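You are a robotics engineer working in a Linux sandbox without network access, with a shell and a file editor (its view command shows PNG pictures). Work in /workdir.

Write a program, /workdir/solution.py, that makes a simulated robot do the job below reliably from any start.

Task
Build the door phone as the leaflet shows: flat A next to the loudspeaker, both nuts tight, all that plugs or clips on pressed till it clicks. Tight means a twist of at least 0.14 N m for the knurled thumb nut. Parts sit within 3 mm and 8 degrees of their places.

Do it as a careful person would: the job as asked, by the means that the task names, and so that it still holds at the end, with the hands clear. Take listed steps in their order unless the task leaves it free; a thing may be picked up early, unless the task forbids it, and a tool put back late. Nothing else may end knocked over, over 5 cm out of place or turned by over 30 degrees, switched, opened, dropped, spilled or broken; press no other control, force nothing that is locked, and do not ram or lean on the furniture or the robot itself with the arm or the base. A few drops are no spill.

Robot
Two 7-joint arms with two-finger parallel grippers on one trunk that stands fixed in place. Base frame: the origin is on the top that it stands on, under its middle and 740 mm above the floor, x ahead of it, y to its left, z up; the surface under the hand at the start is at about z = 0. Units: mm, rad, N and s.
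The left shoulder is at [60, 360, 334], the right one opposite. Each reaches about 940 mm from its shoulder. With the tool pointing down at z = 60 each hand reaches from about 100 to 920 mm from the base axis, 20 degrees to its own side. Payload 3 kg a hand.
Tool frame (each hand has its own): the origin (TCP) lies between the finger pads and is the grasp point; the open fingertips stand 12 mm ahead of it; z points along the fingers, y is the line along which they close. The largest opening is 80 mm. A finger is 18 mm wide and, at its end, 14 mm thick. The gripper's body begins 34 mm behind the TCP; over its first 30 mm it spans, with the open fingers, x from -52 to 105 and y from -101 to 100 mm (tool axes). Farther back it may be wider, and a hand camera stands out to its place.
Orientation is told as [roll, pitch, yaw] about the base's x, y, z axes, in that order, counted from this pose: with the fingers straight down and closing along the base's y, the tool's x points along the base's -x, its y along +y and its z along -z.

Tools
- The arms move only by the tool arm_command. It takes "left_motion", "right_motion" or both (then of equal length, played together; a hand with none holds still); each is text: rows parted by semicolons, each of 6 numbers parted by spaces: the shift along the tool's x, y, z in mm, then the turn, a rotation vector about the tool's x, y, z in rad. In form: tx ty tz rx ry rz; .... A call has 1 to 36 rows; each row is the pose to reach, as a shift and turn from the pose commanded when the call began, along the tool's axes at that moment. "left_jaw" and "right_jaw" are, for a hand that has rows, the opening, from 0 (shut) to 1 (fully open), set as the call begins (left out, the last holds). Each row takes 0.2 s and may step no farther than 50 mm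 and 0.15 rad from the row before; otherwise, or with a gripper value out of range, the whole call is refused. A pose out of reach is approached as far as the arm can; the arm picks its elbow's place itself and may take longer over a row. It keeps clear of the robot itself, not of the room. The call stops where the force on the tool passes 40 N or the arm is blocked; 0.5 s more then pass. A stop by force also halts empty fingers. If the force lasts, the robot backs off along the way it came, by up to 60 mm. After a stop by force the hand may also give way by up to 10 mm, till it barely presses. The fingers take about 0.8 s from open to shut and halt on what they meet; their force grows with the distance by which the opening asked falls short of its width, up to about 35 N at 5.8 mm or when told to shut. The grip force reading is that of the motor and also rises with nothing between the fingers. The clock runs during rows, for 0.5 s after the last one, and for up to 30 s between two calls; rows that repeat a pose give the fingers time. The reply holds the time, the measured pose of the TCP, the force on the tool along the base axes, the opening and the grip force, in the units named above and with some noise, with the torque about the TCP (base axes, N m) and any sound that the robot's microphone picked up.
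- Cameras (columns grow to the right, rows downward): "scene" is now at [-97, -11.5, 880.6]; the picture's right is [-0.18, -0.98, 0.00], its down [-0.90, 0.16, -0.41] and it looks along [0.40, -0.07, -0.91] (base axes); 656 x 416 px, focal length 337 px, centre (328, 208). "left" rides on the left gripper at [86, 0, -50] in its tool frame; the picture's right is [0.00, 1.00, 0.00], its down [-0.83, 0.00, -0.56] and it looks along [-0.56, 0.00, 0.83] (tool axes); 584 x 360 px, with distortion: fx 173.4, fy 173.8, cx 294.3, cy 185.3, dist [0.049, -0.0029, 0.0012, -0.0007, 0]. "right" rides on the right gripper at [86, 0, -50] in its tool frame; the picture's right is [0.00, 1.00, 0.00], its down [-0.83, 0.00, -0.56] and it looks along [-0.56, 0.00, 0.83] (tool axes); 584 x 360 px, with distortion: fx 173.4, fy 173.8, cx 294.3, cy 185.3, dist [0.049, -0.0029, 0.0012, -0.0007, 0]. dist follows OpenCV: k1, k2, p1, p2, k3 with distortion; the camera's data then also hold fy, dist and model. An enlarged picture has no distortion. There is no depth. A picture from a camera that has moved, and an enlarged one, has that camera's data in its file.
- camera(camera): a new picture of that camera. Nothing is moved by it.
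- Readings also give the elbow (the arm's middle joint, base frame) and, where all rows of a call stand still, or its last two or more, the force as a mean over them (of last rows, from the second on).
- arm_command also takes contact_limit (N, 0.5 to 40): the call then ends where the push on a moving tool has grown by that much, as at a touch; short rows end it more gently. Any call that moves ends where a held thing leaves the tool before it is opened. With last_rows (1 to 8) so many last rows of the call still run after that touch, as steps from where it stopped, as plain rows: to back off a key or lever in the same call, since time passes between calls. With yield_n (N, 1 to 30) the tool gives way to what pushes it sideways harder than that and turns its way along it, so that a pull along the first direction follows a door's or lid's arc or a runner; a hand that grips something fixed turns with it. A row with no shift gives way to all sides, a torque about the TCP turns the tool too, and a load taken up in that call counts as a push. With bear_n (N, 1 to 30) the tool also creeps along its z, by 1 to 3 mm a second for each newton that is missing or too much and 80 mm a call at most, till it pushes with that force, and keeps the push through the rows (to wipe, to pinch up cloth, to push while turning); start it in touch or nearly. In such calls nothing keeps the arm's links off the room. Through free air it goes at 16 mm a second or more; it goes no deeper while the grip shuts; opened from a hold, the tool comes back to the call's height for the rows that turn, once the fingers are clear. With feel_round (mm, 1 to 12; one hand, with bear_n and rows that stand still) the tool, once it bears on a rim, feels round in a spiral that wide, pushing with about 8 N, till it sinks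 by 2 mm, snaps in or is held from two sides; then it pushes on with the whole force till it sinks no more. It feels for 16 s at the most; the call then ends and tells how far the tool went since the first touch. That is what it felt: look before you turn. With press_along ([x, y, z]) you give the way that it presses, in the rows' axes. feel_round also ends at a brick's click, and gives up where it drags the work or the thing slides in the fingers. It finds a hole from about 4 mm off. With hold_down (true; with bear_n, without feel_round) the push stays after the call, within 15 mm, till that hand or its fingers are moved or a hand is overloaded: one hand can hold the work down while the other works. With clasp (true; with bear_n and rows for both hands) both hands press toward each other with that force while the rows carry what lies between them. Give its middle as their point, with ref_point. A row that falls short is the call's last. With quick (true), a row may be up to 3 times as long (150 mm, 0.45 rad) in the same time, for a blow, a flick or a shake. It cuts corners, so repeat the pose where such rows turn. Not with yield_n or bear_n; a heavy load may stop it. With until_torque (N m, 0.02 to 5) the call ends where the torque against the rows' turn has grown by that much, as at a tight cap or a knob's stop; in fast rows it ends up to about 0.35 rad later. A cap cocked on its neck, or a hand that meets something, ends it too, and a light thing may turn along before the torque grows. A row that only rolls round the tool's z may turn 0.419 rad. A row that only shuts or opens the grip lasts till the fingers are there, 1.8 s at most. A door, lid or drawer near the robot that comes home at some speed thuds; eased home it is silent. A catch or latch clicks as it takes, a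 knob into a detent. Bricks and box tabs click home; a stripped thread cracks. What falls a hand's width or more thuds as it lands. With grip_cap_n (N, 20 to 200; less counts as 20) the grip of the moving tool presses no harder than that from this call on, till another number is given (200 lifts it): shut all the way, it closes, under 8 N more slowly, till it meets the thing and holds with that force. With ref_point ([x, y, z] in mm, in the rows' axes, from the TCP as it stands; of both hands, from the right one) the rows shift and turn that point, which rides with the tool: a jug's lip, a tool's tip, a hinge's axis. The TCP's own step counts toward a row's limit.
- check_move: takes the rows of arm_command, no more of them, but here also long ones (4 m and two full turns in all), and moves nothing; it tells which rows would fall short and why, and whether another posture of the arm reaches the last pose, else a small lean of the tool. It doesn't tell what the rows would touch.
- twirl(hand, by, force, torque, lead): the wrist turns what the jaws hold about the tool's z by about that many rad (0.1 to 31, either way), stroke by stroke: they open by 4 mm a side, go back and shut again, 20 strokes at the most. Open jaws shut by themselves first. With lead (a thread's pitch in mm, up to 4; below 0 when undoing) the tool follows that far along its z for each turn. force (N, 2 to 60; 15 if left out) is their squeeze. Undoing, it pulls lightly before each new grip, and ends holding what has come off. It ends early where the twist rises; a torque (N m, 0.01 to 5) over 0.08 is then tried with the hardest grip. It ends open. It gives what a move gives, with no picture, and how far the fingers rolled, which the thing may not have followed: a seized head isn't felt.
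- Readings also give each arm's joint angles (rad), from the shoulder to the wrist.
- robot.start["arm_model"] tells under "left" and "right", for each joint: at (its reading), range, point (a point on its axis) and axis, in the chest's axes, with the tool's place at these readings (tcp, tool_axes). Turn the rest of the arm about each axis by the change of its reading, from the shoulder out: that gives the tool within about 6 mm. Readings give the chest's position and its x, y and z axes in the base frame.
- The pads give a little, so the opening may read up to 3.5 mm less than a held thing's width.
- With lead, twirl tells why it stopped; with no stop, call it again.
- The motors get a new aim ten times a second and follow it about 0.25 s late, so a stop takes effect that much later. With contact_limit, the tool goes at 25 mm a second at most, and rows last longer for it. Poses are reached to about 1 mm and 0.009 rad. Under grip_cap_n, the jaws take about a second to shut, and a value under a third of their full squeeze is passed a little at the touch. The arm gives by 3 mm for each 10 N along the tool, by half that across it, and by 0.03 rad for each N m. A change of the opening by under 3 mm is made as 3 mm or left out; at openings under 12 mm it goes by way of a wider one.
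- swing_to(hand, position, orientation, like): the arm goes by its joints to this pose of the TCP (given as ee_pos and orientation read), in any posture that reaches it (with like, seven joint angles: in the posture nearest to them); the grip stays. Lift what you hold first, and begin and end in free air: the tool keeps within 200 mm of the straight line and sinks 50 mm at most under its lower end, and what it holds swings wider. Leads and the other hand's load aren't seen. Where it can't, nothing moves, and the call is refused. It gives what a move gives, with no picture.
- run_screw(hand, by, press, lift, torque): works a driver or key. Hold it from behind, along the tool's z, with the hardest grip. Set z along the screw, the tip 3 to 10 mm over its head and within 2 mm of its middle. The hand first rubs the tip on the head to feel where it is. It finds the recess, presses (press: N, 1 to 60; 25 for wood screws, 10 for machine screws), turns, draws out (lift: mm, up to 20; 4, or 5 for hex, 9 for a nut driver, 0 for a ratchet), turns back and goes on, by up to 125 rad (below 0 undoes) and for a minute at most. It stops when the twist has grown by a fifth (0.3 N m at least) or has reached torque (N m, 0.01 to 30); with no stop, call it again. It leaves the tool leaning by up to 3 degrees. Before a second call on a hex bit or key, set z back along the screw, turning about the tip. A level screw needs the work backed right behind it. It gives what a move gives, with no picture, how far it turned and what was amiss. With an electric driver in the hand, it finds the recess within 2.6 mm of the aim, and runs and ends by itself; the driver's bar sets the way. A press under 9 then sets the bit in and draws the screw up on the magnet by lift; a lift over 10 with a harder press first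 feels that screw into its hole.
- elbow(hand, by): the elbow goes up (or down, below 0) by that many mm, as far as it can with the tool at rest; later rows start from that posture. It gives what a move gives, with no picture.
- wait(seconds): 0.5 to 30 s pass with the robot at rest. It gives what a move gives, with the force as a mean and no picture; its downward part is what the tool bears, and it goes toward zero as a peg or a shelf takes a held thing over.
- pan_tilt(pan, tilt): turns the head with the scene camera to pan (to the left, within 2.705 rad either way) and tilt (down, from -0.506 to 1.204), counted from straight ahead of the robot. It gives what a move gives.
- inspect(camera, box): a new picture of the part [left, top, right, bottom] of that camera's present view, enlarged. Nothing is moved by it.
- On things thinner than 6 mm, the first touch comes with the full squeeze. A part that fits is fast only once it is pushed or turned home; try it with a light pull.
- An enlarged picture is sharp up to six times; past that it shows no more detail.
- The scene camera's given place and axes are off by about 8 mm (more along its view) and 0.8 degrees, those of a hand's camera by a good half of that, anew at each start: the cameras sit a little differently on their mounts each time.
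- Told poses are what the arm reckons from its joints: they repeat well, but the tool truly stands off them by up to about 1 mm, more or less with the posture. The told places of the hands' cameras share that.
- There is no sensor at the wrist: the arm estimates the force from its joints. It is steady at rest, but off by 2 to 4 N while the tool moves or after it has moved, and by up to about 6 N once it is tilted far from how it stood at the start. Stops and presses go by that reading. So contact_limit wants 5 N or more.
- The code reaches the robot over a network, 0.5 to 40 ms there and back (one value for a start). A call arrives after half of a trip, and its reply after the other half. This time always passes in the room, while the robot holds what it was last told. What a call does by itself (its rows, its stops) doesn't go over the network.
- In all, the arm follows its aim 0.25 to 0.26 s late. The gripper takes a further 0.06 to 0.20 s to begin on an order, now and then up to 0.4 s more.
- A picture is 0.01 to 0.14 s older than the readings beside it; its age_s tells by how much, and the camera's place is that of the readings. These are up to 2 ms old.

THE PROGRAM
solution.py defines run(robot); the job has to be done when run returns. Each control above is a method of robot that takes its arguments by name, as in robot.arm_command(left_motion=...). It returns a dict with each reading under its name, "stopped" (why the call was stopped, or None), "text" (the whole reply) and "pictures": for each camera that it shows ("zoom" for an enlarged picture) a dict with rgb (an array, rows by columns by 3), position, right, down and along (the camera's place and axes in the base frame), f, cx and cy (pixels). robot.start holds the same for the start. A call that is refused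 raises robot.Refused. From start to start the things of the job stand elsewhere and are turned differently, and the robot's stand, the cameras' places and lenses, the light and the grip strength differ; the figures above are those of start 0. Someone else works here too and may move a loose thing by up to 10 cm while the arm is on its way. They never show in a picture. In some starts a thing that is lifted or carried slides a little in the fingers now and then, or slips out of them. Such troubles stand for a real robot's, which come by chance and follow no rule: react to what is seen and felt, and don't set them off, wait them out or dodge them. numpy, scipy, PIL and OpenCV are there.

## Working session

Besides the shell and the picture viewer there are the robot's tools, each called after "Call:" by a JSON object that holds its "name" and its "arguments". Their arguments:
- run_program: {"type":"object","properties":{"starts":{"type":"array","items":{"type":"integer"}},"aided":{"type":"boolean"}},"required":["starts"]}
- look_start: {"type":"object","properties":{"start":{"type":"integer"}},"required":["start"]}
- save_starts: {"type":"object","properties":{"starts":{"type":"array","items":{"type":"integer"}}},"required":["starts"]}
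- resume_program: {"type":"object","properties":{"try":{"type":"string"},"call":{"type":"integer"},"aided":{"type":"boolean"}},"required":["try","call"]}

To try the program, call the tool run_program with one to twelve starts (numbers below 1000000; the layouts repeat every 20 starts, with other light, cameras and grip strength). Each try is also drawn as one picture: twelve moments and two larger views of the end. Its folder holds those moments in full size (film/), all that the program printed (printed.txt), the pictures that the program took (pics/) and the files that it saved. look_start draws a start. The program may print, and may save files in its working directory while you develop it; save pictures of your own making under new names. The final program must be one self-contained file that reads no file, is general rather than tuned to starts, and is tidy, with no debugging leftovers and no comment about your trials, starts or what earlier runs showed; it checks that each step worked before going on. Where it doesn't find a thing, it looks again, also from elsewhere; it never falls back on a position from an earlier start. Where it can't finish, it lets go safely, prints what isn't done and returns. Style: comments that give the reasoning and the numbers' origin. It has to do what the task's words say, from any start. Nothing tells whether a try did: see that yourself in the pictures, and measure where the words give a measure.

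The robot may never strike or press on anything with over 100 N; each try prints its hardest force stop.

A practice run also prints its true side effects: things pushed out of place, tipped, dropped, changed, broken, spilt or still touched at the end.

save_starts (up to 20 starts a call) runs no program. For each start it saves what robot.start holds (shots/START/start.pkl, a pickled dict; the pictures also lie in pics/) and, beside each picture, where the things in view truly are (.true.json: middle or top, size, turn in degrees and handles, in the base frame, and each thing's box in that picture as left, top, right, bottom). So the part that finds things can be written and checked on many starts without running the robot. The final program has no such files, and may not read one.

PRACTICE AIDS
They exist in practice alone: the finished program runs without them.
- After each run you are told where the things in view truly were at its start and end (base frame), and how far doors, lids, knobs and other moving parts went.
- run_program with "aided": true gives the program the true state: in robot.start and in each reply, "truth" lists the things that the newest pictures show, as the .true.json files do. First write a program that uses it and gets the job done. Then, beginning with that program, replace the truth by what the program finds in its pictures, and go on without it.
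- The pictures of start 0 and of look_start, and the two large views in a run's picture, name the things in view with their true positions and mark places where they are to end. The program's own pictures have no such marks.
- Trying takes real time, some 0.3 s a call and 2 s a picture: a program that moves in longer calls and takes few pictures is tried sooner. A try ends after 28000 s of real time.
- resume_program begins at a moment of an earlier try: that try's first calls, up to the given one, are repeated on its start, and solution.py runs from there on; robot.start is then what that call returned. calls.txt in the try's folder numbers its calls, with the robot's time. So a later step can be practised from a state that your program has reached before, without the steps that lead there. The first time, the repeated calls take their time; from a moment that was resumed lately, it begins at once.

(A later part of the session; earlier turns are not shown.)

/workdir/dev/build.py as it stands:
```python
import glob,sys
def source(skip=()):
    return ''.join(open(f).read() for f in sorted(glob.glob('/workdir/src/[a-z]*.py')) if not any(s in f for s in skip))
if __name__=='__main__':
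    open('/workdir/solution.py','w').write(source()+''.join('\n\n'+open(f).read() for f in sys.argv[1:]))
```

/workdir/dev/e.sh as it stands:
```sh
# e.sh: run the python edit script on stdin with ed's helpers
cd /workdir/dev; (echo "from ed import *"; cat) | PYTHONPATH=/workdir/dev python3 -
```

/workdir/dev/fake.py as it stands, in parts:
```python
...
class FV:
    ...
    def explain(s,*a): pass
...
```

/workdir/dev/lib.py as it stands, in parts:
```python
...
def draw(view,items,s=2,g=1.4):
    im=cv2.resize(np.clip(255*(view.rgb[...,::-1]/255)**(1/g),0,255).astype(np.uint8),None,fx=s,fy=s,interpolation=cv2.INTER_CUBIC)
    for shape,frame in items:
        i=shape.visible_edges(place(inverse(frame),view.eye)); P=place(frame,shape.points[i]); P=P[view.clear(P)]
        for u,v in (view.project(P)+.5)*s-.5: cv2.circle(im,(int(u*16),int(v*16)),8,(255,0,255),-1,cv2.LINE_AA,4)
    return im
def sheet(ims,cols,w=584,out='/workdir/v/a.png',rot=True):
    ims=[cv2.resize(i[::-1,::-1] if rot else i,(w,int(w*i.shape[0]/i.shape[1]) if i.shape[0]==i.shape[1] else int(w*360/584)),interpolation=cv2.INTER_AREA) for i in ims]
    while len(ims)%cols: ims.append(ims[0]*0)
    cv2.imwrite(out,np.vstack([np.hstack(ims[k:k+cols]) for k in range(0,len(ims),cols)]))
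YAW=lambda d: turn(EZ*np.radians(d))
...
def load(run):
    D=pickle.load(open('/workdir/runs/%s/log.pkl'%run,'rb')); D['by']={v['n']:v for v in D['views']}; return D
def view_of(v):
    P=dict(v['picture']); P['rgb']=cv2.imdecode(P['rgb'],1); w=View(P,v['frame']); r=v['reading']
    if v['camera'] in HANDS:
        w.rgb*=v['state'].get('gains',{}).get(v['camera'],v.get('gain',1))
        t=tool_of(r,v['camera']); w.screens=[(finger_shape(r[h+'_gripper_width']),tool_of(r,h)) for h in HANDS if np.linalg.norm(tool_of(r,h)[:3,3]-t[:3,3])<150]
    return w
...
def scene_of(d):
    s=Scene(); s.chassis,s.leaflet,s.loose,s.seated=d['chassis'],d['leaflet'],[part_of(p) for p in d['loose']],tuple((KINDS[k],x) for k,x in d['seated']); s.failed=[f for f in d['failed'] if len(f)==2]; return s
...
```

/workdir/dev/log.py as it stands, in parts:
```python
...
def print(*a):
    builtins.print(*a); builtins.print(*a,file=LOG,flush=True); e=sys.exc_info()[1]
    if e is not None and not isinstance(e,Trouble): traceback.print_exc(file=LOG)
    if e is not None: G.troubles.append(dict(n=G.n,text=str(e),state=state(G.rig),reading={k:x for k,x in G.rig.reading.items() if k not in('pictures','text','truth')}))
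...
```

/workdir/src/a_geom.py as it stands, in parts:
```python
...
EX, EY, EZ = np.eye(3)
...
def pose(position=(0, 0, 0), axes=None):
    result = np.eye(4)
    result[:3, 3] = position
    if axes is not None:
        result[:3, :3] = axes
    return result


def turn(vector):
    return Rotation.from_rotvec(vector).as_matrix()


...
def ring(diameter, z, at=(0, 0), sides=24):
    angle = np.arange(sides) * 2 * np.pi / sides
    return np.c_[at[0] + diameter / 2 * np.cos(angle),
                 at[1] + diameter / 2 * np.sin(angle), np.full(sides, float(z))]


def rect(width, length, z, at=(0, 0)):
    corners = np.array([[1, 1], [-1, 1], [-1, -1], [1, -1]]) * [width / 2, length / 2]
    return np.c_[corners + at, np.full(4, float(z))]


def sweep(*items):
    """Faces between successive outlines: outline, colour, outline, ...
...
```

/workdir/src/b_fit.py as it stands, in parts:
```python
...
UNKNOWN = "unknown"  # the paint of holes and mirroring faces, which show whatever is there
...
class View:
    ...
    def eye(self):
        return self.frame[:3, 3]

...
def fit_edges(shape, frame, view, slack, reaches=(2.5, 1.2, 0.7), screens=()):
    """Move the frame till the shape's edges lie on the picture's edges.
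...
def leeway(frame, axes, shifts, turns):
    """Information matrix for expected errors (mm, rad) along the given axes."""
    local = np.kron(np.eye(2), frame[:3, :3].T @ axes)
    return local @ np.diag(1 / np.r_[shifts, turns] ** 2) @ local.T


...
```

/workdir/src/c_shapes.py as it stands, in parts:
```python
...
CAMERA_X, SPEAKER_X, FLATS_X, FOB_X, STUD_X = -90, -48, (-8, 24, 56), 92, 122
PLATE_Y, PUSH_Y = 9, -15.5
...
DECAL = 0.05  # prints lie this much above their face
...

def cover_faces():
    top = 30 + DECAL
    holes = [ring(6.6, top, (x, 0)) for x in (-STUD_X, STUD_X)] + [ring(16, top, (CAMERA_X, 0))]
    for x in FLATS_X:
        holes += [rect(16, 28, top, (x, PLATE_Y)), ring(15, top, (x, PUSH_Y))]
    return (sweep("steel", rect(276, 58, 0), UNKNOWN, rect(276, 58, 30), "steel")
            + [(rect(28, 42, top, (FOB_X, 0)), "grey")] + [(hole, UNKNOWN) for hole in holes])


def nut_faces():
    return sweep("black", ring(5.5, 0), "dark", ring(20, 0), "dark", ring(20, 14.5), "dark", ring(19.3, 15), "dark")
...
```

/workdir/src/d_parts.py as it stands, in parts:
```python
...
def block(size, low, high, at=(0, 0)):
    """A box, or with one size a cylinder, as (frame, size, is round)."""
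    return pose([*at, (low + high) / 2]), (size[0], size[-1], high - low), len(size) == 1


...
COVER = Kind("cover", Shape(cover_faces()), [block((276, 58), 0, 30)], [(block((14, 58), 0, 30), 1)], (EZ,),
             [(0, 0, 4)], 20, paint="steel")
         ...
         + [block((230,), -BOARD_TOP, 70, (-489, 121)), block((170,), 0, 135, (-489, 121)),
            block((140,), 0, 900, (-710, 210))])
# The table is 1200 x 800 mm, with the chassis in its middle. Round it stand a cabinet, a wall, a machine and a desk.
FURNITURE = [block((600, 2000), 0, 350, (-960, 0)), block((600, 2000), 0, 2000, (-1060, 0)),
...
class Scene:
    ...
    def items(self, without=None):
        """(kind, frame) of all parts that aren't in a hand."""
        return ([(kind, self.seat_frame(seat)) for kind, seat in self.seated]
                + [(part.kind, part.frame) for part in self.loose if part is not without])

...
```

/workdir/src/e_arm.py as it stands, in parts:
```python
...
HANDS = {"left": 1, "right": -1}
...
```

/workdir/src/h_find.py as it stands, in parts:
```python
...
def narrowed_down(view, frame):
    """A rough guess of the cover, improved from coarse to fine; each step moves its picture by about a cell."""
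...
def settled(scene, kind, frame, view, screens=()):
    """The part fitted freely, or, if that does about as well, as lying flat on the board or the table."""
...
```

```bash
cd /workdir && cat src/e_arm.py; sed -n 75,208p src/a_geom.py
```

```text
# ---------------------------------------------------------------------------
# The arms: joints, bodies, and their distance to things
# ---------------------------------------------------------------------------

HANDS = {"left": 1, "right": -1}
OTHER = {"left": "right", "right": "left"}
# Link lengths as arm_model gives them, each in the frame of the joint before it.
UPPER_ARM, FOREARM, WRIST = np.array([[82.5, 0, 316], [-82.5, 0, 384], [-88, 0, 207]])
LOWEST = np.array([-2.862, -1.728, -2.862, 0.105, -2.862, -0.576, -3.648])
HIGHEST = np.array([2.862, 1.728, 2.862, 3.037, 2.862, 3.124, 2.077])
# The controller gets stuck with the upper arm or forearm rolled over, and in a fully folded arm.
EASY_LOWEST = np.maximum(LOWEST, [-9, -9, -1.9, -9, -1.9, -9, -9])
EASY_HIGHEST = np.minimum(HIGHEST, [9, 9, 1.9, 2.93, 1.9, 9, 9])
FINGERTIP = 12.0  # ahead of the TCP
FULL_OPENING = 80.0
# Ways round: over the parts, ahead and away from the trunk, or back and away from the leaflet.
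DETOURS = ([0, 0, 20], [0, 0, 100], [120, 0, 60], [-90, 0, 60], [120, 0, 220], [-120, 0, 180], [240, 0, 150])


def shoulder(hand):
    return np.array([60.0, 360.0 * HANDS[hand], 334.0])


def about(axis, angles):
    """Rotations about y (axis 1) or z (axis 2), one for each angle."""
    i, j = (axis + 1) % 3, (axis + 2) % 3
    result = np.zeros(np.shape(angles) + (3, 3))
    result[..., axis, axis] = 1
    result[..., i, i] = result[..., j, j] = np.cos(angles)
    result[..., j, i] = np.sin(angles)
    result[..., i, j] = -np.sin(angles)
    return result


def wrapped(angle):
    return (angle + np.pi) % (2 * np.pi) - np.pi


def mirrored(hand, joints):
    """The left arm counts its joints 1, 3, 5 and 7 the other way round."""
    return joints * np.array([-HANDS[hand], 1] * 4)[:7]


def postures(hand, tool, count=72):
    """All joint angles that reach this pose, sampled along the last joint's range."""
    q7 = np.linspace(LOWEST[6], HIGHEST[6], count)
    wrist = tool[:3, :3] @ about(2, HANDS[hand] * q7)
    span = tool[:3, 3] - wrist @ WRIST - shoulder(hand)
    upper, fore = np.linalg.norm(UPPER_ARM), np.linalg.norm(FOREARM)
    stretched = np.arctan2(UPPER_ARM[0], UPPER_ARM[2]) - np.arctan2(FOREARM[0], FOREARM[2])
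    found = []
    with np.errstate(invalid="ignore"):
        q4 = stretched + np.arccos(((span ** 2).sum(1) - upper ** 2 - fore ** 2) / (2 * upper * fore))
        in_forearm = about(1, -q4) @ UPPER_ARM + FOREARM
        in_wrist = np.einsum("nji,nj->ni", wrist, span)
        swing = np.arccos(in_forearm[:, 2] / np.hypot(in_wrist[:, 0], in_wrist[:, 2]))
        for side in (1, -1):
            q6 = wrapped(side * swing - np.arctan2(in_wrist[:, 0], in_wrist[:, 2]) - 1.3) + 1.3
            bent = np.einsum("nij,nj->ni", about(1, q6), in_wrist)
            q5 = wrapped(np.arctan2(0, in_forearm[:, 0]) - np.arctan2(bent[:, 1], bent[:, 0]))
            top = wrist @ about(1, -q6) @ about(2, -q5) @ about(1, -q4)
            for lean in (1, -1):
                found.append(np.c_[np.arctan2(lean * top[:, 1, 2], lean * top[:, 0, 2]),
                                   lean * np.arccos(np.clip(top[:, 2, 2], -1, 1)),
                                   np.arctan2(lean * top[:, 2, 1], -lean * top[:, 2, 0]),
                                   q4, q5, q6, -HANDS[hand] * q7])
        joints = mirrored(hand, np.vstack(found))
        return joints[((joints >= EASY_LOWEST) & (joints <= EASY_HIGHEST)).all(1)]


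def beads(start, end, count, radius):
    """A row of balls, as (x, y, z, radius)."""
    return np.c_[np.linspace(start, end, count), np.full(count, radius)]


def carried(origins, axes, balls):
    """Balls given in a link's frame, for many placings of that link."""
    centres = origins[..., None, :] + balls[..., :3] @ np.swapaxes(axes, -1, -2)
    return np.concatenate([centres, np.broadcast_to(balls[..., 3:], centres.shape[:-1] + (1,))], -1)


# The gripper's body, the block on its back and its camera, as the other hand's camera shows them.
GRIPPER_BODY = np.vstack([beads([x, -91, z], [x, 91, z], 11, 12) for x in (-11, 11) for z in (-46, -85)]
                         + [beads([-40, y, -58], [-40, y, -74], 2, 14) for y in (-6, 6)]
                         + [beads([88, 0, -67], [88, 0, -67], 1, 21), beads([40, 0, -90], [65, 0, -78], 2, 10)])
FINGER_BEADS = beads([0, -55, 0], [0, 55, 0], 5, 14)  # wherever the fingertips may be

# A finger from its tip back to the body, as (z, inner face, outer face, half width); y counts from the pad.
FINGER = ((12, 0, 14, 9), (6, 0, 15, 9), (0, 0, 15, 9), (-6, 0, 15, 9), (-12, 9, 19, 10), (-22, 14, 26, 10),
          (-34, 12, 26, 10))
# Points 3 mm apart on the finger's end, and round each section farther back.
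FINGER_POINTS = np.array([[x * half, inner + y * (outer - inner), z, 0] for z, inner, outer, half in FINGER
                          for x in np.linspace(-1, 1, 7 if z == FINGERTIP else 4)
                          for y in np.linspace(0, 1, 6 if z == FINGERTIP else 4)
                          if z == FINGERTIP or abs(x) == 1 or y in (0, 1)])


def finger_balls(opening):
    one = FINGER_POINTS + np.multiply.outer(opening, [[0, 0.5, 0, 0]])
    return np.concatenate([one, one * [1, -1, 1, 1]], -2)


def finger_blocks(opening):
    return [block((2 * half, outer - inner), low, high, (0, side * (opening + inner + outer) / 2))
            for side in (-1, 1) for low, high, inner, outer, half in ((-6, 12, 0, 15, 9), (-34, -6, 4, 26, 10))]


def finger_shape(opening):
    faces = []
    for side in (-1, 1):
        items = ["dark"]
        for z, inner, outer, half in FINGER[::-1]:
            items += [rect(2 * half, outer - inner, z, (0, side * (opening + inner + outer) / 2)), "dark"]
        faces += sweep(*items)
    return Shape(faces, spacing=50)


def placed_balls(frame, balls):
    return carried(frame[..., :3, 3], frame[..., :3, :3], balls)


def arm_balls(hand, joints):
    """For rows of joint angles: balls round the upper arm, the forearm and the wrist; and the tool."""
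    q = mirrored(hand, np.atleast_2d(joints))
    root = np.broadcast_to(shoulder(hand), (len(q), 3))
    turret = about(2, q[:, 0])
    upper = turret @ about(1, q[:, 1]) @ about(2, q[:, 2])
    elbow = root + upper @ UPPER_ARM
    fore = upper @ about(1, q[:, 3])
    pivot = elbow + fore @ FOREARM
    twisted = fore @ about(2, q[:, 4])
    wrist = twisted @ about(1, q[:, 5])
    tools = np.tile(np.eye(4), (len(q), 1, 1))
    tools[:, :3, 3], tools[:, :3, :3] = pivot + wrist @ WRIST, wrist @ about(2, q[:, 6])
    inner = np.concatenate([carried(root, turret, beads([0, -70, 0], [0, 70, 0], 3, 58)),
                            carried(root, upper, beads([0, 0, 70], [0, 0, 210], 3, 58))], 1)
    middle = np.concatenate([carried(elbow, fore, beads([0, -55, 0], [0, 55, 0], 3, 58)),
                             carried(elbow, fore, beads([-82, 0, 90], [-82, 0, 170], 2, 58)),
                             carried(pivot, twisted, beads([0, 70, -160], [0, 85, -70], 3, 32))], 1)
    outer = np.concatenate([carried(pivot, twisted, beads([0, 0, 0], [0, 75, 0], 2, 52)),
                            carried(pivot, wrist, beads([-88, 0, -10], [-88, 0, 75], 3, 46))], 1)
    return inner, middle, outer, tools


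# The camera's pole and the arms' columns; check_move shows that the controller keeps 100 mm from a column's axis.
TRUNK = np.vstack([beads([0, 0, 0], [0, 0, 700], 15, 45)]
                  + [beads([60, 354 * side, 25], [60, 354 * side, 225], 6, 94) for side in HANDS.values()])


def ball_gap(a, b):
    """Least gap between two sets of balls, for each placing."""
    apart = np.sqrt(sum((a[..., :, None, k] - b[..., None, :, k]) ** 2 for k in range(3)))
    return (apart - a[..., :, None, 3] - b[..., None, :, 3]).min((-1, -2))


class Blocks:
    """Boxes and cylinders that the robot has to keep off: (frame, size, is round)."""

    def __init__(self, blocks):
        self.backs = np.array([inverse(frame)[:3] for frame, _, _ in blocks], np.float32)
        self.halves = np.array([size for _, size, _ in blocks], np.float32) / 2
        self.are_round = [is_round for _, _, is_round in blocks]

    def distance(self, k, points):
        """From one block, for points that are given as columns; below 0 inside it."""
        local, half = np.abs(self.backs[k, :, :3] @ points + self.backs[k, :, 3:]), self.halves[k, :, None]
        if self.are_round[k]:
            local[1] = np.sqrt(local[0] ** 2 + local[1] ** 2)
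        beyond = (local - half)[int(self.are_round[k]):]
        return np.sqrt((np.maximum(beyond, 0) ** 2).sum(0)) + np.minimum(beyond.max(0), 0)

    def gaps(self, balls, enough=60.0):
        """Each ball's gap to the nearest block; wider gaps than are enough aren't told apart."""
        columns = np.array(balls.reshape(-1, 4).T, np.float32, order="C")
        low, high = columns.min(1), columns.max(1)
        middle, span, reach = np.r_[(low + high)[:3] / 2, 1], (high - low)[:3] / 2, enough + high[3]
        near = (np.abs(self.backs @ middle) - np.abs(self.backs[..., :3]) @ span - self.halves < reach).all(1)
        least = np.full(columns.shape[1], reach)
        for k in np.flatnonzero(near):
            least = np.minimum(least, self.distance(k, columns[:3]))
        return least.reshape(balls.shape[:-1]) - balls[..., 3]

    def gap(self, balls, enough=60.0):
        return self.gaps(balls, enough).min(-1)


def as_balls(points):
    return np.c_[points, np.zeros(len(points))]


def shortfall(value, wanted):
    """0 from the wanted value on, 1 at nothing."""
    return np.maximum(0, 1 - value / wanted) ** 2


def body_gaps(hand, joints):
    """For rows of joint angles: the arm's balls, its tools, and how far it keeps off the robot itself."""
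    inner, middle, outer, tools = arm_balls(hand, joints)
    gripper = placed_balls(tools, np.vstack([GRIPPER_BODY, beads([0, -50, 0], [0, 50, 0], 2, 15)]))
    # The controller stops at about 10 mm by these balls, but at up to 50 mm between wrist and shoulder.
    gaps = np.min([ball_gap(outer, inner) - 35, ball_gap(gripper, inner) - 10,
                   ball_gap(np.concatenate([middle, outer, gripper], 1), TRUNK) - 10], 0)
    return np.concatenate([inner, middle, outer, gripper], 1), tools, gaps


def obstacle(hand, joints):
    """An arm as the other one has to see it: the controller gives its shoulder a wide berth."""
    balls = body_gaps(hand, joints)[0][0]
    balls[:3, 3] += 35
    return balls


def best_posture(hand, tool, room, other_arm, near=None):
    """The most relaxed posture for this pose, as (cost, joints); the cost is infinite if there is none."""
    joints = postures(hand, tool)
    margins = np.minimum(joints - LOWEST, HIGHEST - joints)
    costs = (3 * shortfall(margins, 0.35).sum(1) + 0.3 * joints[:, 2] ** 2 + 0.15 * joints[:, 4] ** 2
             + 6 * np.maximum(joints[:, 3] - 2.45, 0) ** 2 + 3 * shortfall(joints[:, 3], 1.1))
    ranks = costs if near is None else costs + (joints - near) ** 2 @ ([0.1] * 6 + [0.02])
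    order, best = np.argsort(ranks), (np.inf, np.inf, None)
    # The easiest few first; where they are hemmed in, the elbow is swung farther out.
    for batch in (order[:3], order[3:36:3], order[36::6]):
        if len(batch) and ranks[batch[0]] < best[0] - 0.2:
            balls, _, own = body_gaps(hand, joints[batch])
            gaps = np.minimum(room.gap(balls[:, :-len(GRIPPER_BODY) - 2]), ball_gap(balls, other_arm)) - 10
            # The controller's own margin is known to 10 mm only, and to try it does no harm.
            crowding = 2 * shortfall(np.minimum(gaps, own), 40) + (own < 0) * (12 - own)
            crowding[(gaps < 0) | (own < -8)] = np.inf
            best = min(best, *zip(ranks[batch] + crowding, costs[batch] + crowding, joints[batch]), key=lambda x: x[0])
    return best[1:]


def line_cost(hand, start, end, room, other_arm):
    """(cost, the posture at the start) for a straight move between two poses that are turned alike."""
    first, one = best_posture(hand, start, room, other_arm)
    second, other = best_posture(hand, end, room, other_arm, one) if first < np.inf else (first, None)
    if second == np.inf:
        return second, None
    # If the elbow or the wrist has to turn over on the way, the halfway posture is far off the line.
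    astray = step_between(arm_balls(hand, (one + other) / 2)[3][0], (start + end) / 2) / np.repeat([25, 0.2], 3)
    return (0.3 * first + 0.7 * second + astray @ astray, one) if astray @ astray < 20 else (np.inf, None)


class Passage:
    """Finds the postures that an arm has to swing to in turn, to get from one to another with what it carries."""

    def __init__(self, hand, start, end, load, room, other_arm):
        self.hand, self.load, self.room, self.other_arm = hand, load, room, other_arm
        self.ends = np.array([start, end])
        self.end_gaps = self.gaps(self.ends)

    def gaps(self, joints):
        """Room to things, to the robot itself and to the other arm. The controller watches the last two as well."""
        balls, tools, own = body_gaps(self.hand, joints)
        balls = np.concatenate([balls, placed_balls(tools, self.load)], 1)
        return np.c_[self.room.gap(balls), own + 25, ball_gap(balls, self.other_arm) + 10]

    def is_clear(self, one, other):
        joints = np.linspace(one, other, 3 + int(np.abs(other - one).max() / 0.17))
        # 30 mm are wanted. Near an end that has less, the room only has to grow, by 20 mm for each rad.
        away = np.linalg.norm(joints[:, None] - self.ends, axis=2, keepdims=True)
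        return (self.gaps(joints) > np.minimum(30, (self.end_gaps - 3 + 20 * away).min(1))).all()

    def tips(self, joints):
        return arm_balls(self.hand, joints)[3][:, :3, 3]

    def arched(self, start, end, depth):
        """A swing that isn't clear is split at a point above its straight line, so many times over at most."""
        if self.is_clear(start, end):
            return [end]
        for detour in DETOURS if depth else ():
            via, goal = (start + end) / 2, self.tips([start, end]).mean(0) + detour
            for _ in range(5):
                tips = self.tips(via + 0.001 * np.eye(8, 7))
                via = via + np.linalg.pinv((tips[:7] - tips[7]).T / 0.001) @ (goal - tips[7])
            if ((via > EASY_LOWEST + 0.05) & (via < EASY_HIGHEST - 0.05)).all() and self.is_clear(via, via):
                first = self.arched(start, via, depth - 1)
                second = first and self.arched(via, end, depth - 1)
                if second:
                    return first + second
        return None

    def roundabout(self):
        """For an arm that is hemmed in: from both ends, trees of short swings grow toward random postures."""
        trees, random = [[[end]] for end in self.ends], np.random.default_rng()
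        for goal in np.clip(random.normal(self.ends.mean(0), 1.0, (1200, 7)), EASY_LOWEST + 0.1, EASY_HIGHEST - 0.1):
            branches = [min(tree, key=lambda branch: np.linalg.norm(branch[-1] - goal)) for tree in trees]
            for k, branch in enumerate(branches):
                bud = branch[-1] + 0.6 * unit(goal - branch[-1])
                # Only the space over the table is known to be free.
                if (np.abs(self.tips(bud) - [330, 0, 400]) < [330, 650, 350]).all() and self.is_clear(branch[-1], bud):
                    branches[k] = branch + [bud]
                    trees[k].append(branches[k])
            if self.is_clear(branches[0][-1], branches[1][-1]):
                return self.shortened(branches[0] + branches[1][::-1])
        return None

    def shortened(self, route):
        """The route after its first posture, without the stops that can be passed by."""
        if len(route) == 1:
            return []
        farthest = next((k for k in range(len(route) - 1, 1, -1) if self.is_clear(route[0], route[k])), 1)
        return [route[farthest]] + self.shortened(route[farthest:])

    def route(self, effort):
        return self.arched(*self.ends, effort) if effort < 3 else self.roundabout()
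def angle_between(a, b):
    return np.arccos(np.clip(unit(a) @ unit(b), -1, 1))


def shortest_turn(a, b):
    """The least rotation that takes direction a to direction b."""
    axis = np.cross(a, b)
    if np.linalg.norm(axis) < 1e-6:
        axis = np.cross(a, EX if abs(a[0]) < 0.9 else EY)
    return turn(unit(axis) * angle_between(a, b))


def frame_along(z, y_hint):
    x = unit(np.cross(y_hint, z))
    return np.c_[x, np.cross(unit(z), x), unit(z)]


# ---------------------------------------------------------------------------
# Shapes: outlines swept along z, with sample points on edges and faces
# ---------------------------------------------------------------------------


def ring(diameter, z, at=(0, 0), sides=24):
    angle = np.arange(sides) * 2 * np.pi / sides
    return np.c_[at[0] + diameter / 2 * np.cos(angle),
                 at[1] + diameter / 2 * np.sin(angle), np.full(sides, float(z))]


def rect(width, length, z, at=(0, 0)):
    corners = np.array([[1, 1], [-1, 1], [-1, -1], [1, -1]]) * [width / 2, length / 2]
    return np.c_[corners + at, np.full(4, float(z))]


def sweep(*items):
    """Faces between successive outlines: outline, colour, outline, ...

    The outlines run anticlockwise and follow the surface from below, up the
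    outside and in over the top. A colour at either end closes that end.
    Returns a list of (corners, colour).
    """
    faces = []
    for i, colour in enumerate(items):
        if not isinstance(colour, str):
            continue
        if i == 0:
            faces.append((items[1][::-1], colour))
        elif i == len(items) - 1:
            faces.append((items[-2], colour))
        else:
            low, high = items[i - 1], items[i + 1]
            for k in range(len(low)):
                faces.append((np.array([low[k - 1], low[k], high[k], high[k - 1]]), colour))
    return faces


# Radius of the edges of the moulded bodies, by their paint. Left out, it would put a part 2 mm too far away.
FILLETS = {"green": 1.0, "blue": 1.5, "red": 1.2, "yellow": 1.2, "teal": 1.2}


class Shape:
    """A surface of flat convex faces, and what a camera sees of it. The backing's edges don't count."""

    def __init__(self, faces, spacing=1.0, backing=()):
        self.faces, self.spacing = faces, spacing
        triangles, self.colours, edges = [], [], {}
        for corners, colour in [*faces, *backing]:
            triangles += [corners[[0, k - 1, k]] for k in range(2, len(corners))]
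            self.colours += [colour] * (len(corners) - 2)
        for corners, colour in faces:
            normal = unit(np.cross(corners, np.roll(corners, -1, 0)).sum(0))
            for k in range(len(corners)):
                ends = corners[k - 1], corners[k]
                key = frozenset(tuple(np.round(end, 3)) for end in ends)
                edges.setdefault(key, (ends, []))[1].append((normal, colour))
        self.triangles = np.array(triangles)
        self.colours = np.array(self.colours)
        self.corners = np.unique(self.triangles.reshape(-1, 3), axis=0)
        self.middle = (self.corners.min(0) + self.corners.max(0)) / 2
        self.radius = np.linalg.norm(self.corners - self.middle, axis=1).max()

        self.ends = np.array([ends for ends, _ in edges.values()])
        sides = [(met[0], met[-1], len(met)) for _, met in edges.values()]
        normals = np.array([[a[0], b[0]] for a, b, _ in sides])
        # Facets of a round wall (15 degrees apart) show only as its outline.
        crease = np.array([count == 1 or a[1] != b[1] or a[0] @ b[0] < 0.8
                           for a, b, count in sides])
        fillets = np.array([FILLETS.get(a[1], 0) * (count == 2 and a[1] == b[1]) for a, b, count in sides])
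        run = self.ends[:, 1] - self.ends[:, 0]
        length = np.linalg.norm(run, axis=1)
        counts = np.maximum(1, np.round(length / spacing)).astype(int)
        self.edge = np.repeat(np.arange(len(counts)), counts)
        self.share = np.concatenate([(np.arange(n) + 0.5) / n for n in counts])
        self.points = self.ends[self.edge, 0] + self.share[:, None] * run[self.edge]
        self.tangents = unit(run)[self.edge]
        self.normals, self.crease, self.fillets = normals[self.edge], crease[self.edge], fillets[self.edge]
        self.weights = (length / counts / spacing)[self.edge]

    def hits(self, eye, targets):
        """First face on the ray from eye to each target: (share of the way, index)."""
        a = self.triangles[:, 0] - eye
        b, c = self.triangles[:, 1] - eye, self.triangles[:, 2] - eye
        normal = np.cross(b - a, c - a)
        depth = (a * normal).sum(1)
        front = np.flatnonzero(depth < 0)
        a, b, c, rays = a[front], b[front], c[front], targets - eye
        ray, face = np.nonzero((rays @ np.cross(a, b).T <= 0) & (rays @ np.cross(b, c).T <= 0)
                               & (rays @ np.cross(c, a).T <= 0))
        face = front[face]
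        share = depth[face] / np.minimum((rays[ray] * normal[face]).sum(1), -1e-9)
        shares, faces = np.full(len(rays), np.inf), np.zeros(len(rays), int)
        nearest_last = np.argsort(-share)
        shares[ray[nearest_last]], faces[ray[nearest_last]] = share[nearest_last], face[nearest_last]
        return shares, faces

    def hides(self, eye, targets, slack=0.4):
        return self.hits(eye, targets)[0] < 1 - slack / np.linalg.norm(targets - eye, axis=1)

    def visible_edges(self, eye, among=True):
        facing = np.einsum("nij,nj->ni", self.normals, eye - self.points) > 0
        shown = np.flatnonzero(np.where(self.crease, facing.any(1), facing[:, 0] != facing[:, 1]) & among)
        return shown[~self.hides(eye, self.points[shown])]

    def apparent(self, index, eye):
        """Where these edge points show: a fillet's outline is where the sight grazes it, else its middle."""
        points, normals = self.points[index], self.normals[index]
        outward, grazing = normals.sum(1), unit(np.cross(self.tangents[index], points - eye))
        grazing *= np.sign((grazing * outward).sum(1, keepdims=True))
        both_seen = (np.einsum("nij,nj->ni", normals, eye - points) > 0).all(1, keepdims=True)
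        return points + self.fillets[index, None] * (np.where(both_seen, unit(outward), grazing) - outward)

    def colours_seen(self, eye, targets):
        """The colour on the ray to each target; "" where it misses the shape."""
        share, index = self.hits(eye, targets)
        return np.where(np.isfinite(share), self.colours[index], "")
```

```bash
cd /workdir/dev && cat > t50.py <<'EOF'
from lib import *
D=load('045_start133')
for m in D['moves']:
    if 533<=m[0]<=541: print(m[0],m[1],{k:(np.round(v,2) if isinstance(v,list) else str(v)[:60]) for k,v in m[2].items()},'->',m[3]['left_ee_pos'],m[3]['left_orientation'])
ims=[draw(view_of(D['by'][n]),[],1) for n in (535,538,492)]
ims.append(cv2.imread('/workdir/runs/045_start133/pics/000_scene.png')[::-1,::-1])
sheet(ims,2,900)
EOF
python3 t50.py
```

```text
534 swing_to {'hand': 'left', 'position': array([611.47, 434.71, 172.52]), 'orientation': array([ 0.,  0., -0.]), 'like': array([-0.26,  0.25,  0.13,  2.19, -0.05,  0.7 , -0.1 ])} -> [610.8, 435.1, 172.6] [0.0, 0.002, 0.0]
536 swing_to {'hand': 'left', 'position': array([632.36, 566.16, 150.  ]), 'orientation': array([-0., -0., -0.]), 'like': array([ 0.02,  0.45, -0.38,  1.99,  0.24,  0.74, -0.5 ])} -> [628.3, 539.3, 149.0] [-0.016, 0.012, 0.007]
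537 swing_to {'hand': 'left', 'position': array([618.48, 437.31, 150.  ]), 'orientation': array([-0.,  0.,  0.]), 'like': array([-0.25,  0.31,  0.11,  2.17, -0.05,  0.66, -0.1 ])} -> [618.4, 437.3, 150.3] [0.0, 0.004, -0.001]
539 swing_to {'hand': 'left', 'position': array([623.91, 505.19, 170.14]), 'orientation': array([-0.07,  0.  ,  0.03]), 'like': array([ 0.1 ,  0.35, -0.38,  2.07,  0.27,  0.78, -0.43])} -> [623.6, 505.1, 170.3] [-0.068, 0.007, 0.026]
540 swing_to {'hand': 'left', 'position': array([629.5 , 572.75, 150.  ]), 'orientation': array([-0.,  0., -0.]), 'like': array([ 0.43,  0.6 , -0.84,  1.97,  0.6 ,  0.84, -0.75])} -> [622.7, 537.1, 149.5] [-0.063, 0.016, 0.026]
541 swing_to {'hand': 'left', 'position': array([615.63, 443.89, 150.  ]), 'orientation': array([ 0.,  0., -0.]), 'like': array([-0.06,  0.31, -0.09,  2.18,  0.04,  0.66, -0.18])} -> [615.8, 444.1, 150.8] [0.0, 0.002, -0.002]
```

View /workdir/v/a.png

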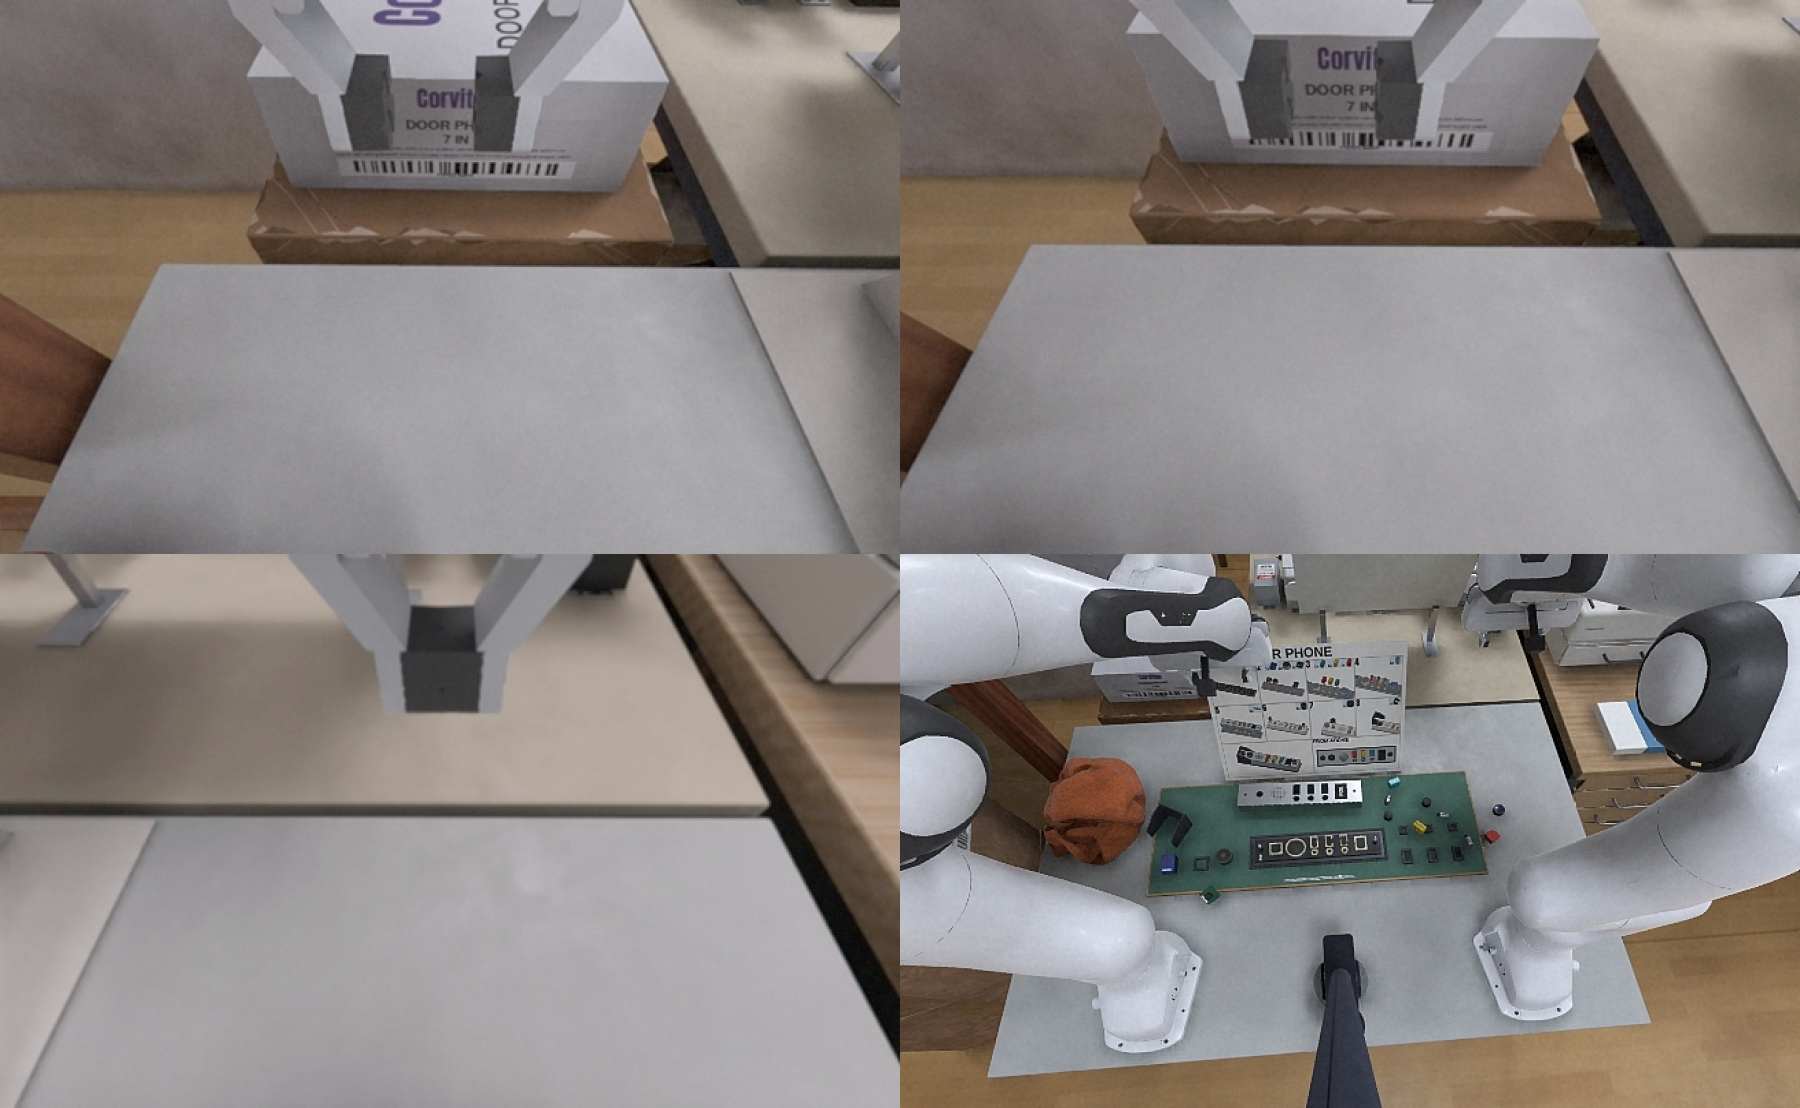

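```bash
cd /workdir && bash dev/e.sh <<'EOF'
sub('src/c_shapes.py',('''def cover_faces():
    top = 30 + DECAL
    holes = [ring(6.6, top, (x, 0)) for x in (-STUD_X, STUD_X)] + [ring(16, top, (CAMERA_X, 0))]
    for x in FLATS_X:
        holes += [rect(16, 28, top, (x, PLATE_Y)), ring(15, top, (x, PUSH_Y))]
    return (sweep("steel", rect(276, 58, 0), UNKNOWN, rect(276, 58, 30), "steel")
            + [(rect(28, 42, top, (FOB_X, 0)), "grey")] + [(hole, UNKNOWN) for hole in holes])
''','''def cover_faces():
    """An open box of 2 mm sheet; its holes show from both sides."""
    holes = [ring(6.6, 0, (x, 0)) for x in (-STUD_X, STUD_X)] + [ring(16, 0, (CAMERA_X, 0))]
    for x in FLATS_X:
        holes += [rect(16, 28, 0, (x, PLATE_Y)), ring(15, 0, (x, PUSH_Y))]
    return (sweep("steel", rect(272, 54, 28), "steel", rect(272, 54, 0), "steel", rect(276, 58, 0), UNKNOWN,
                  rect(276, 58, 30), "steel")
            + [(rect(28, 42, 30 + DECAL, (FOB_X, 0)), "grey")]
            + [(hole[::way] + (29 + way * (1 + DECAL)) * EZ, UNKNOWN) for hole in holes for way in (1, -1)])
'''))
sub('src/d_parts.py',('''            block((140,), 0, 900, (-710, 210))])
''','''            block((200, 320), 0, 900, (-700, 290))])
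'''))
EOF
cd dev; cat > t51.py <<'EOF'
from lib import *
ims=[]
for s in (127,132,133,134):
    D=load('045_start%d'%s)
    n0=[int(l.split()[0]) for l in open('/workdir/runs/045_start%d/log.txt'%s) if 'DROP cover' in l][0]
    vs=[v for v in D['views'] if v['n']>n0 and v['camera'] in HANDS and any('cover' in x['name'] for x in v['truth'])]
    T=[x for x in vs[0]['truth'] if 'cover' in x['name']][0]
    vs=[v for v in vs[:40] if not v['state']['held']]
    v=min(vs,key=lambda v:np.linalg.norm(v['point'][:2]-T['centre'][:2])+abs(v['half']-130)+.2*v['frame'][2,3]); w=view_of(v); sc=scene_of(v['state'])
    T=[x for x in v['truth'] if 'cover' in x['name']][0]; best=None
    for yaw in (0,180):
        A=YAW(T['yaw']+yaw)@turn(EX*np.pi); F=pose(np.array(T['centre'])-A@COVER.shape.middle,A); w.explain([])
        p=settled(sc,COVER,narrowed_down(w,F),w); f=fit_edges(COVER.shape,p.frame,w,leeway(p.frame,np.eye(3),[2]*3,[.05]*3))
        print(s,v['n'],yaw,'%.2f found %.2f weakest %.2f'%(p.score,f.found,f.weakest),p.middle-T['centre'],p.frame[2,:3],T['tilt'])
        if best is None or p.score>best.score: best=p
    ims.append(draw(w,[(COVER.shape,best.frame)],2))
sheet(ims,2,950)
EOF
OPENBLAS_NUM_THREADS=1 python3 t51.py; cat t34.py
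```

```text
127 643 0 0.64 found 0.85 weakest 0.84 [ 0.92 -0.95  0.78] [-0.  0. -1.] 180
127 643 180 0.64 found 0.85 weakest 0.84 [ 0.92 -0.95  0.78] [-0.  0. -1.] 180
132 605 0 0.68 found 0.89 weakest 0.85 [-0.24 -0.2   0.62] [ 0. -0. -1.] 180
132 605 180 0.68 found 0.89 weakest 0.85 [-0.24 -0.2   0.62] [ 0. -0. -1.] 180
133 463 0 0.59 found 0.76 weakest 0.75 [-1.82 -7.75 -9.54] [ 0.05 -0.1  -0.99] 173
133 463 180 0.37 found 0.38 weakest 0.16 [ 12.63   6.15 -20.7 ] [ 0.08  0.67 -0.74] 173
134 603 0 0.69 found 0.90 weakest 0.87 [ 0.34 -0.15  0.22] [ 0.    0.05 -1.  ] 177
134 603 180 0.69 found 0.90 weakest 0.87 [ 0.34 -0.15  0.22] [ 0.    0.05 -1.  ] 177
# cover finder on the hunts of a run: t34.py RUN FROM TO
from lib import *
import lib as L
run,a,b=sys.argv[1],int(sys.argv[2]),int(sys.argv[3]); D=load(run); V=[v for v in D['views'] if a<=v['n']<=b]; ims=[]
def report(tag,sc,views,centre,reach,truth):
    t=time.time(); known=[p for p in sc.loose if p.kind is not COVER]; found=search(sc,views,[COVER],centre,reach,known,least=0.1)
    tr=[x for x in truth if 'cover' in x['name']]
    for p in found:
        print(tag,'%.2f'%p.score,p.middle.round(),'tilt %d yaw %d'%(np.degrees(np.arccos(p.frame[2,2])),np.degrees(np.arctan2(p.frame[1,0],p.frame[0,0]))),'true',tr and (tr[0]['centre'],tr[0]['tilt'],tr[0]['yaw']),'%.0fs'%(time.time()-t),flush=True)
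        w=showing(views,p.middle,-99)[0]; im=draw(w,[(COVER.shape,p.frame)],1,1.2); ims.append(cv2.resize(im,(584,360)))
    if not found: print(tag,'none',tr and (tr[0]['centre'],tr[0]['tilt'],tr[0]['yaw']))
tiles=[]
for v in V:
    sc=scene_of(v['state'])
    if v['state']['held']: continue
    if v['half']==140: report('%d round'%v['n'],sc,[view_of(v)],v['point'],(130,130),v['truth'])
    elif v['half']==130: report('%d close'%v['n'],sc,[view_of(v)],v['point'],(0,0),v['truth'])
    elif v['half']==122:
        tiles.append(v)
        if len(tiles)==6:
            m=np.mean([t['point'] for t in tiles],0)+[5,0,0]; w=mosaic([view_of(t) for t in tiles],m,(235,390))
            report('%d survey %s'%(v['n'],v['camera']),sc,[w],place(sc.chassis,[0,23,0]),(200,540),sum((t['truth'] for t in tiles),[])); tiles=[]
if ims: sheet(ims,3,520,rot=False)
```

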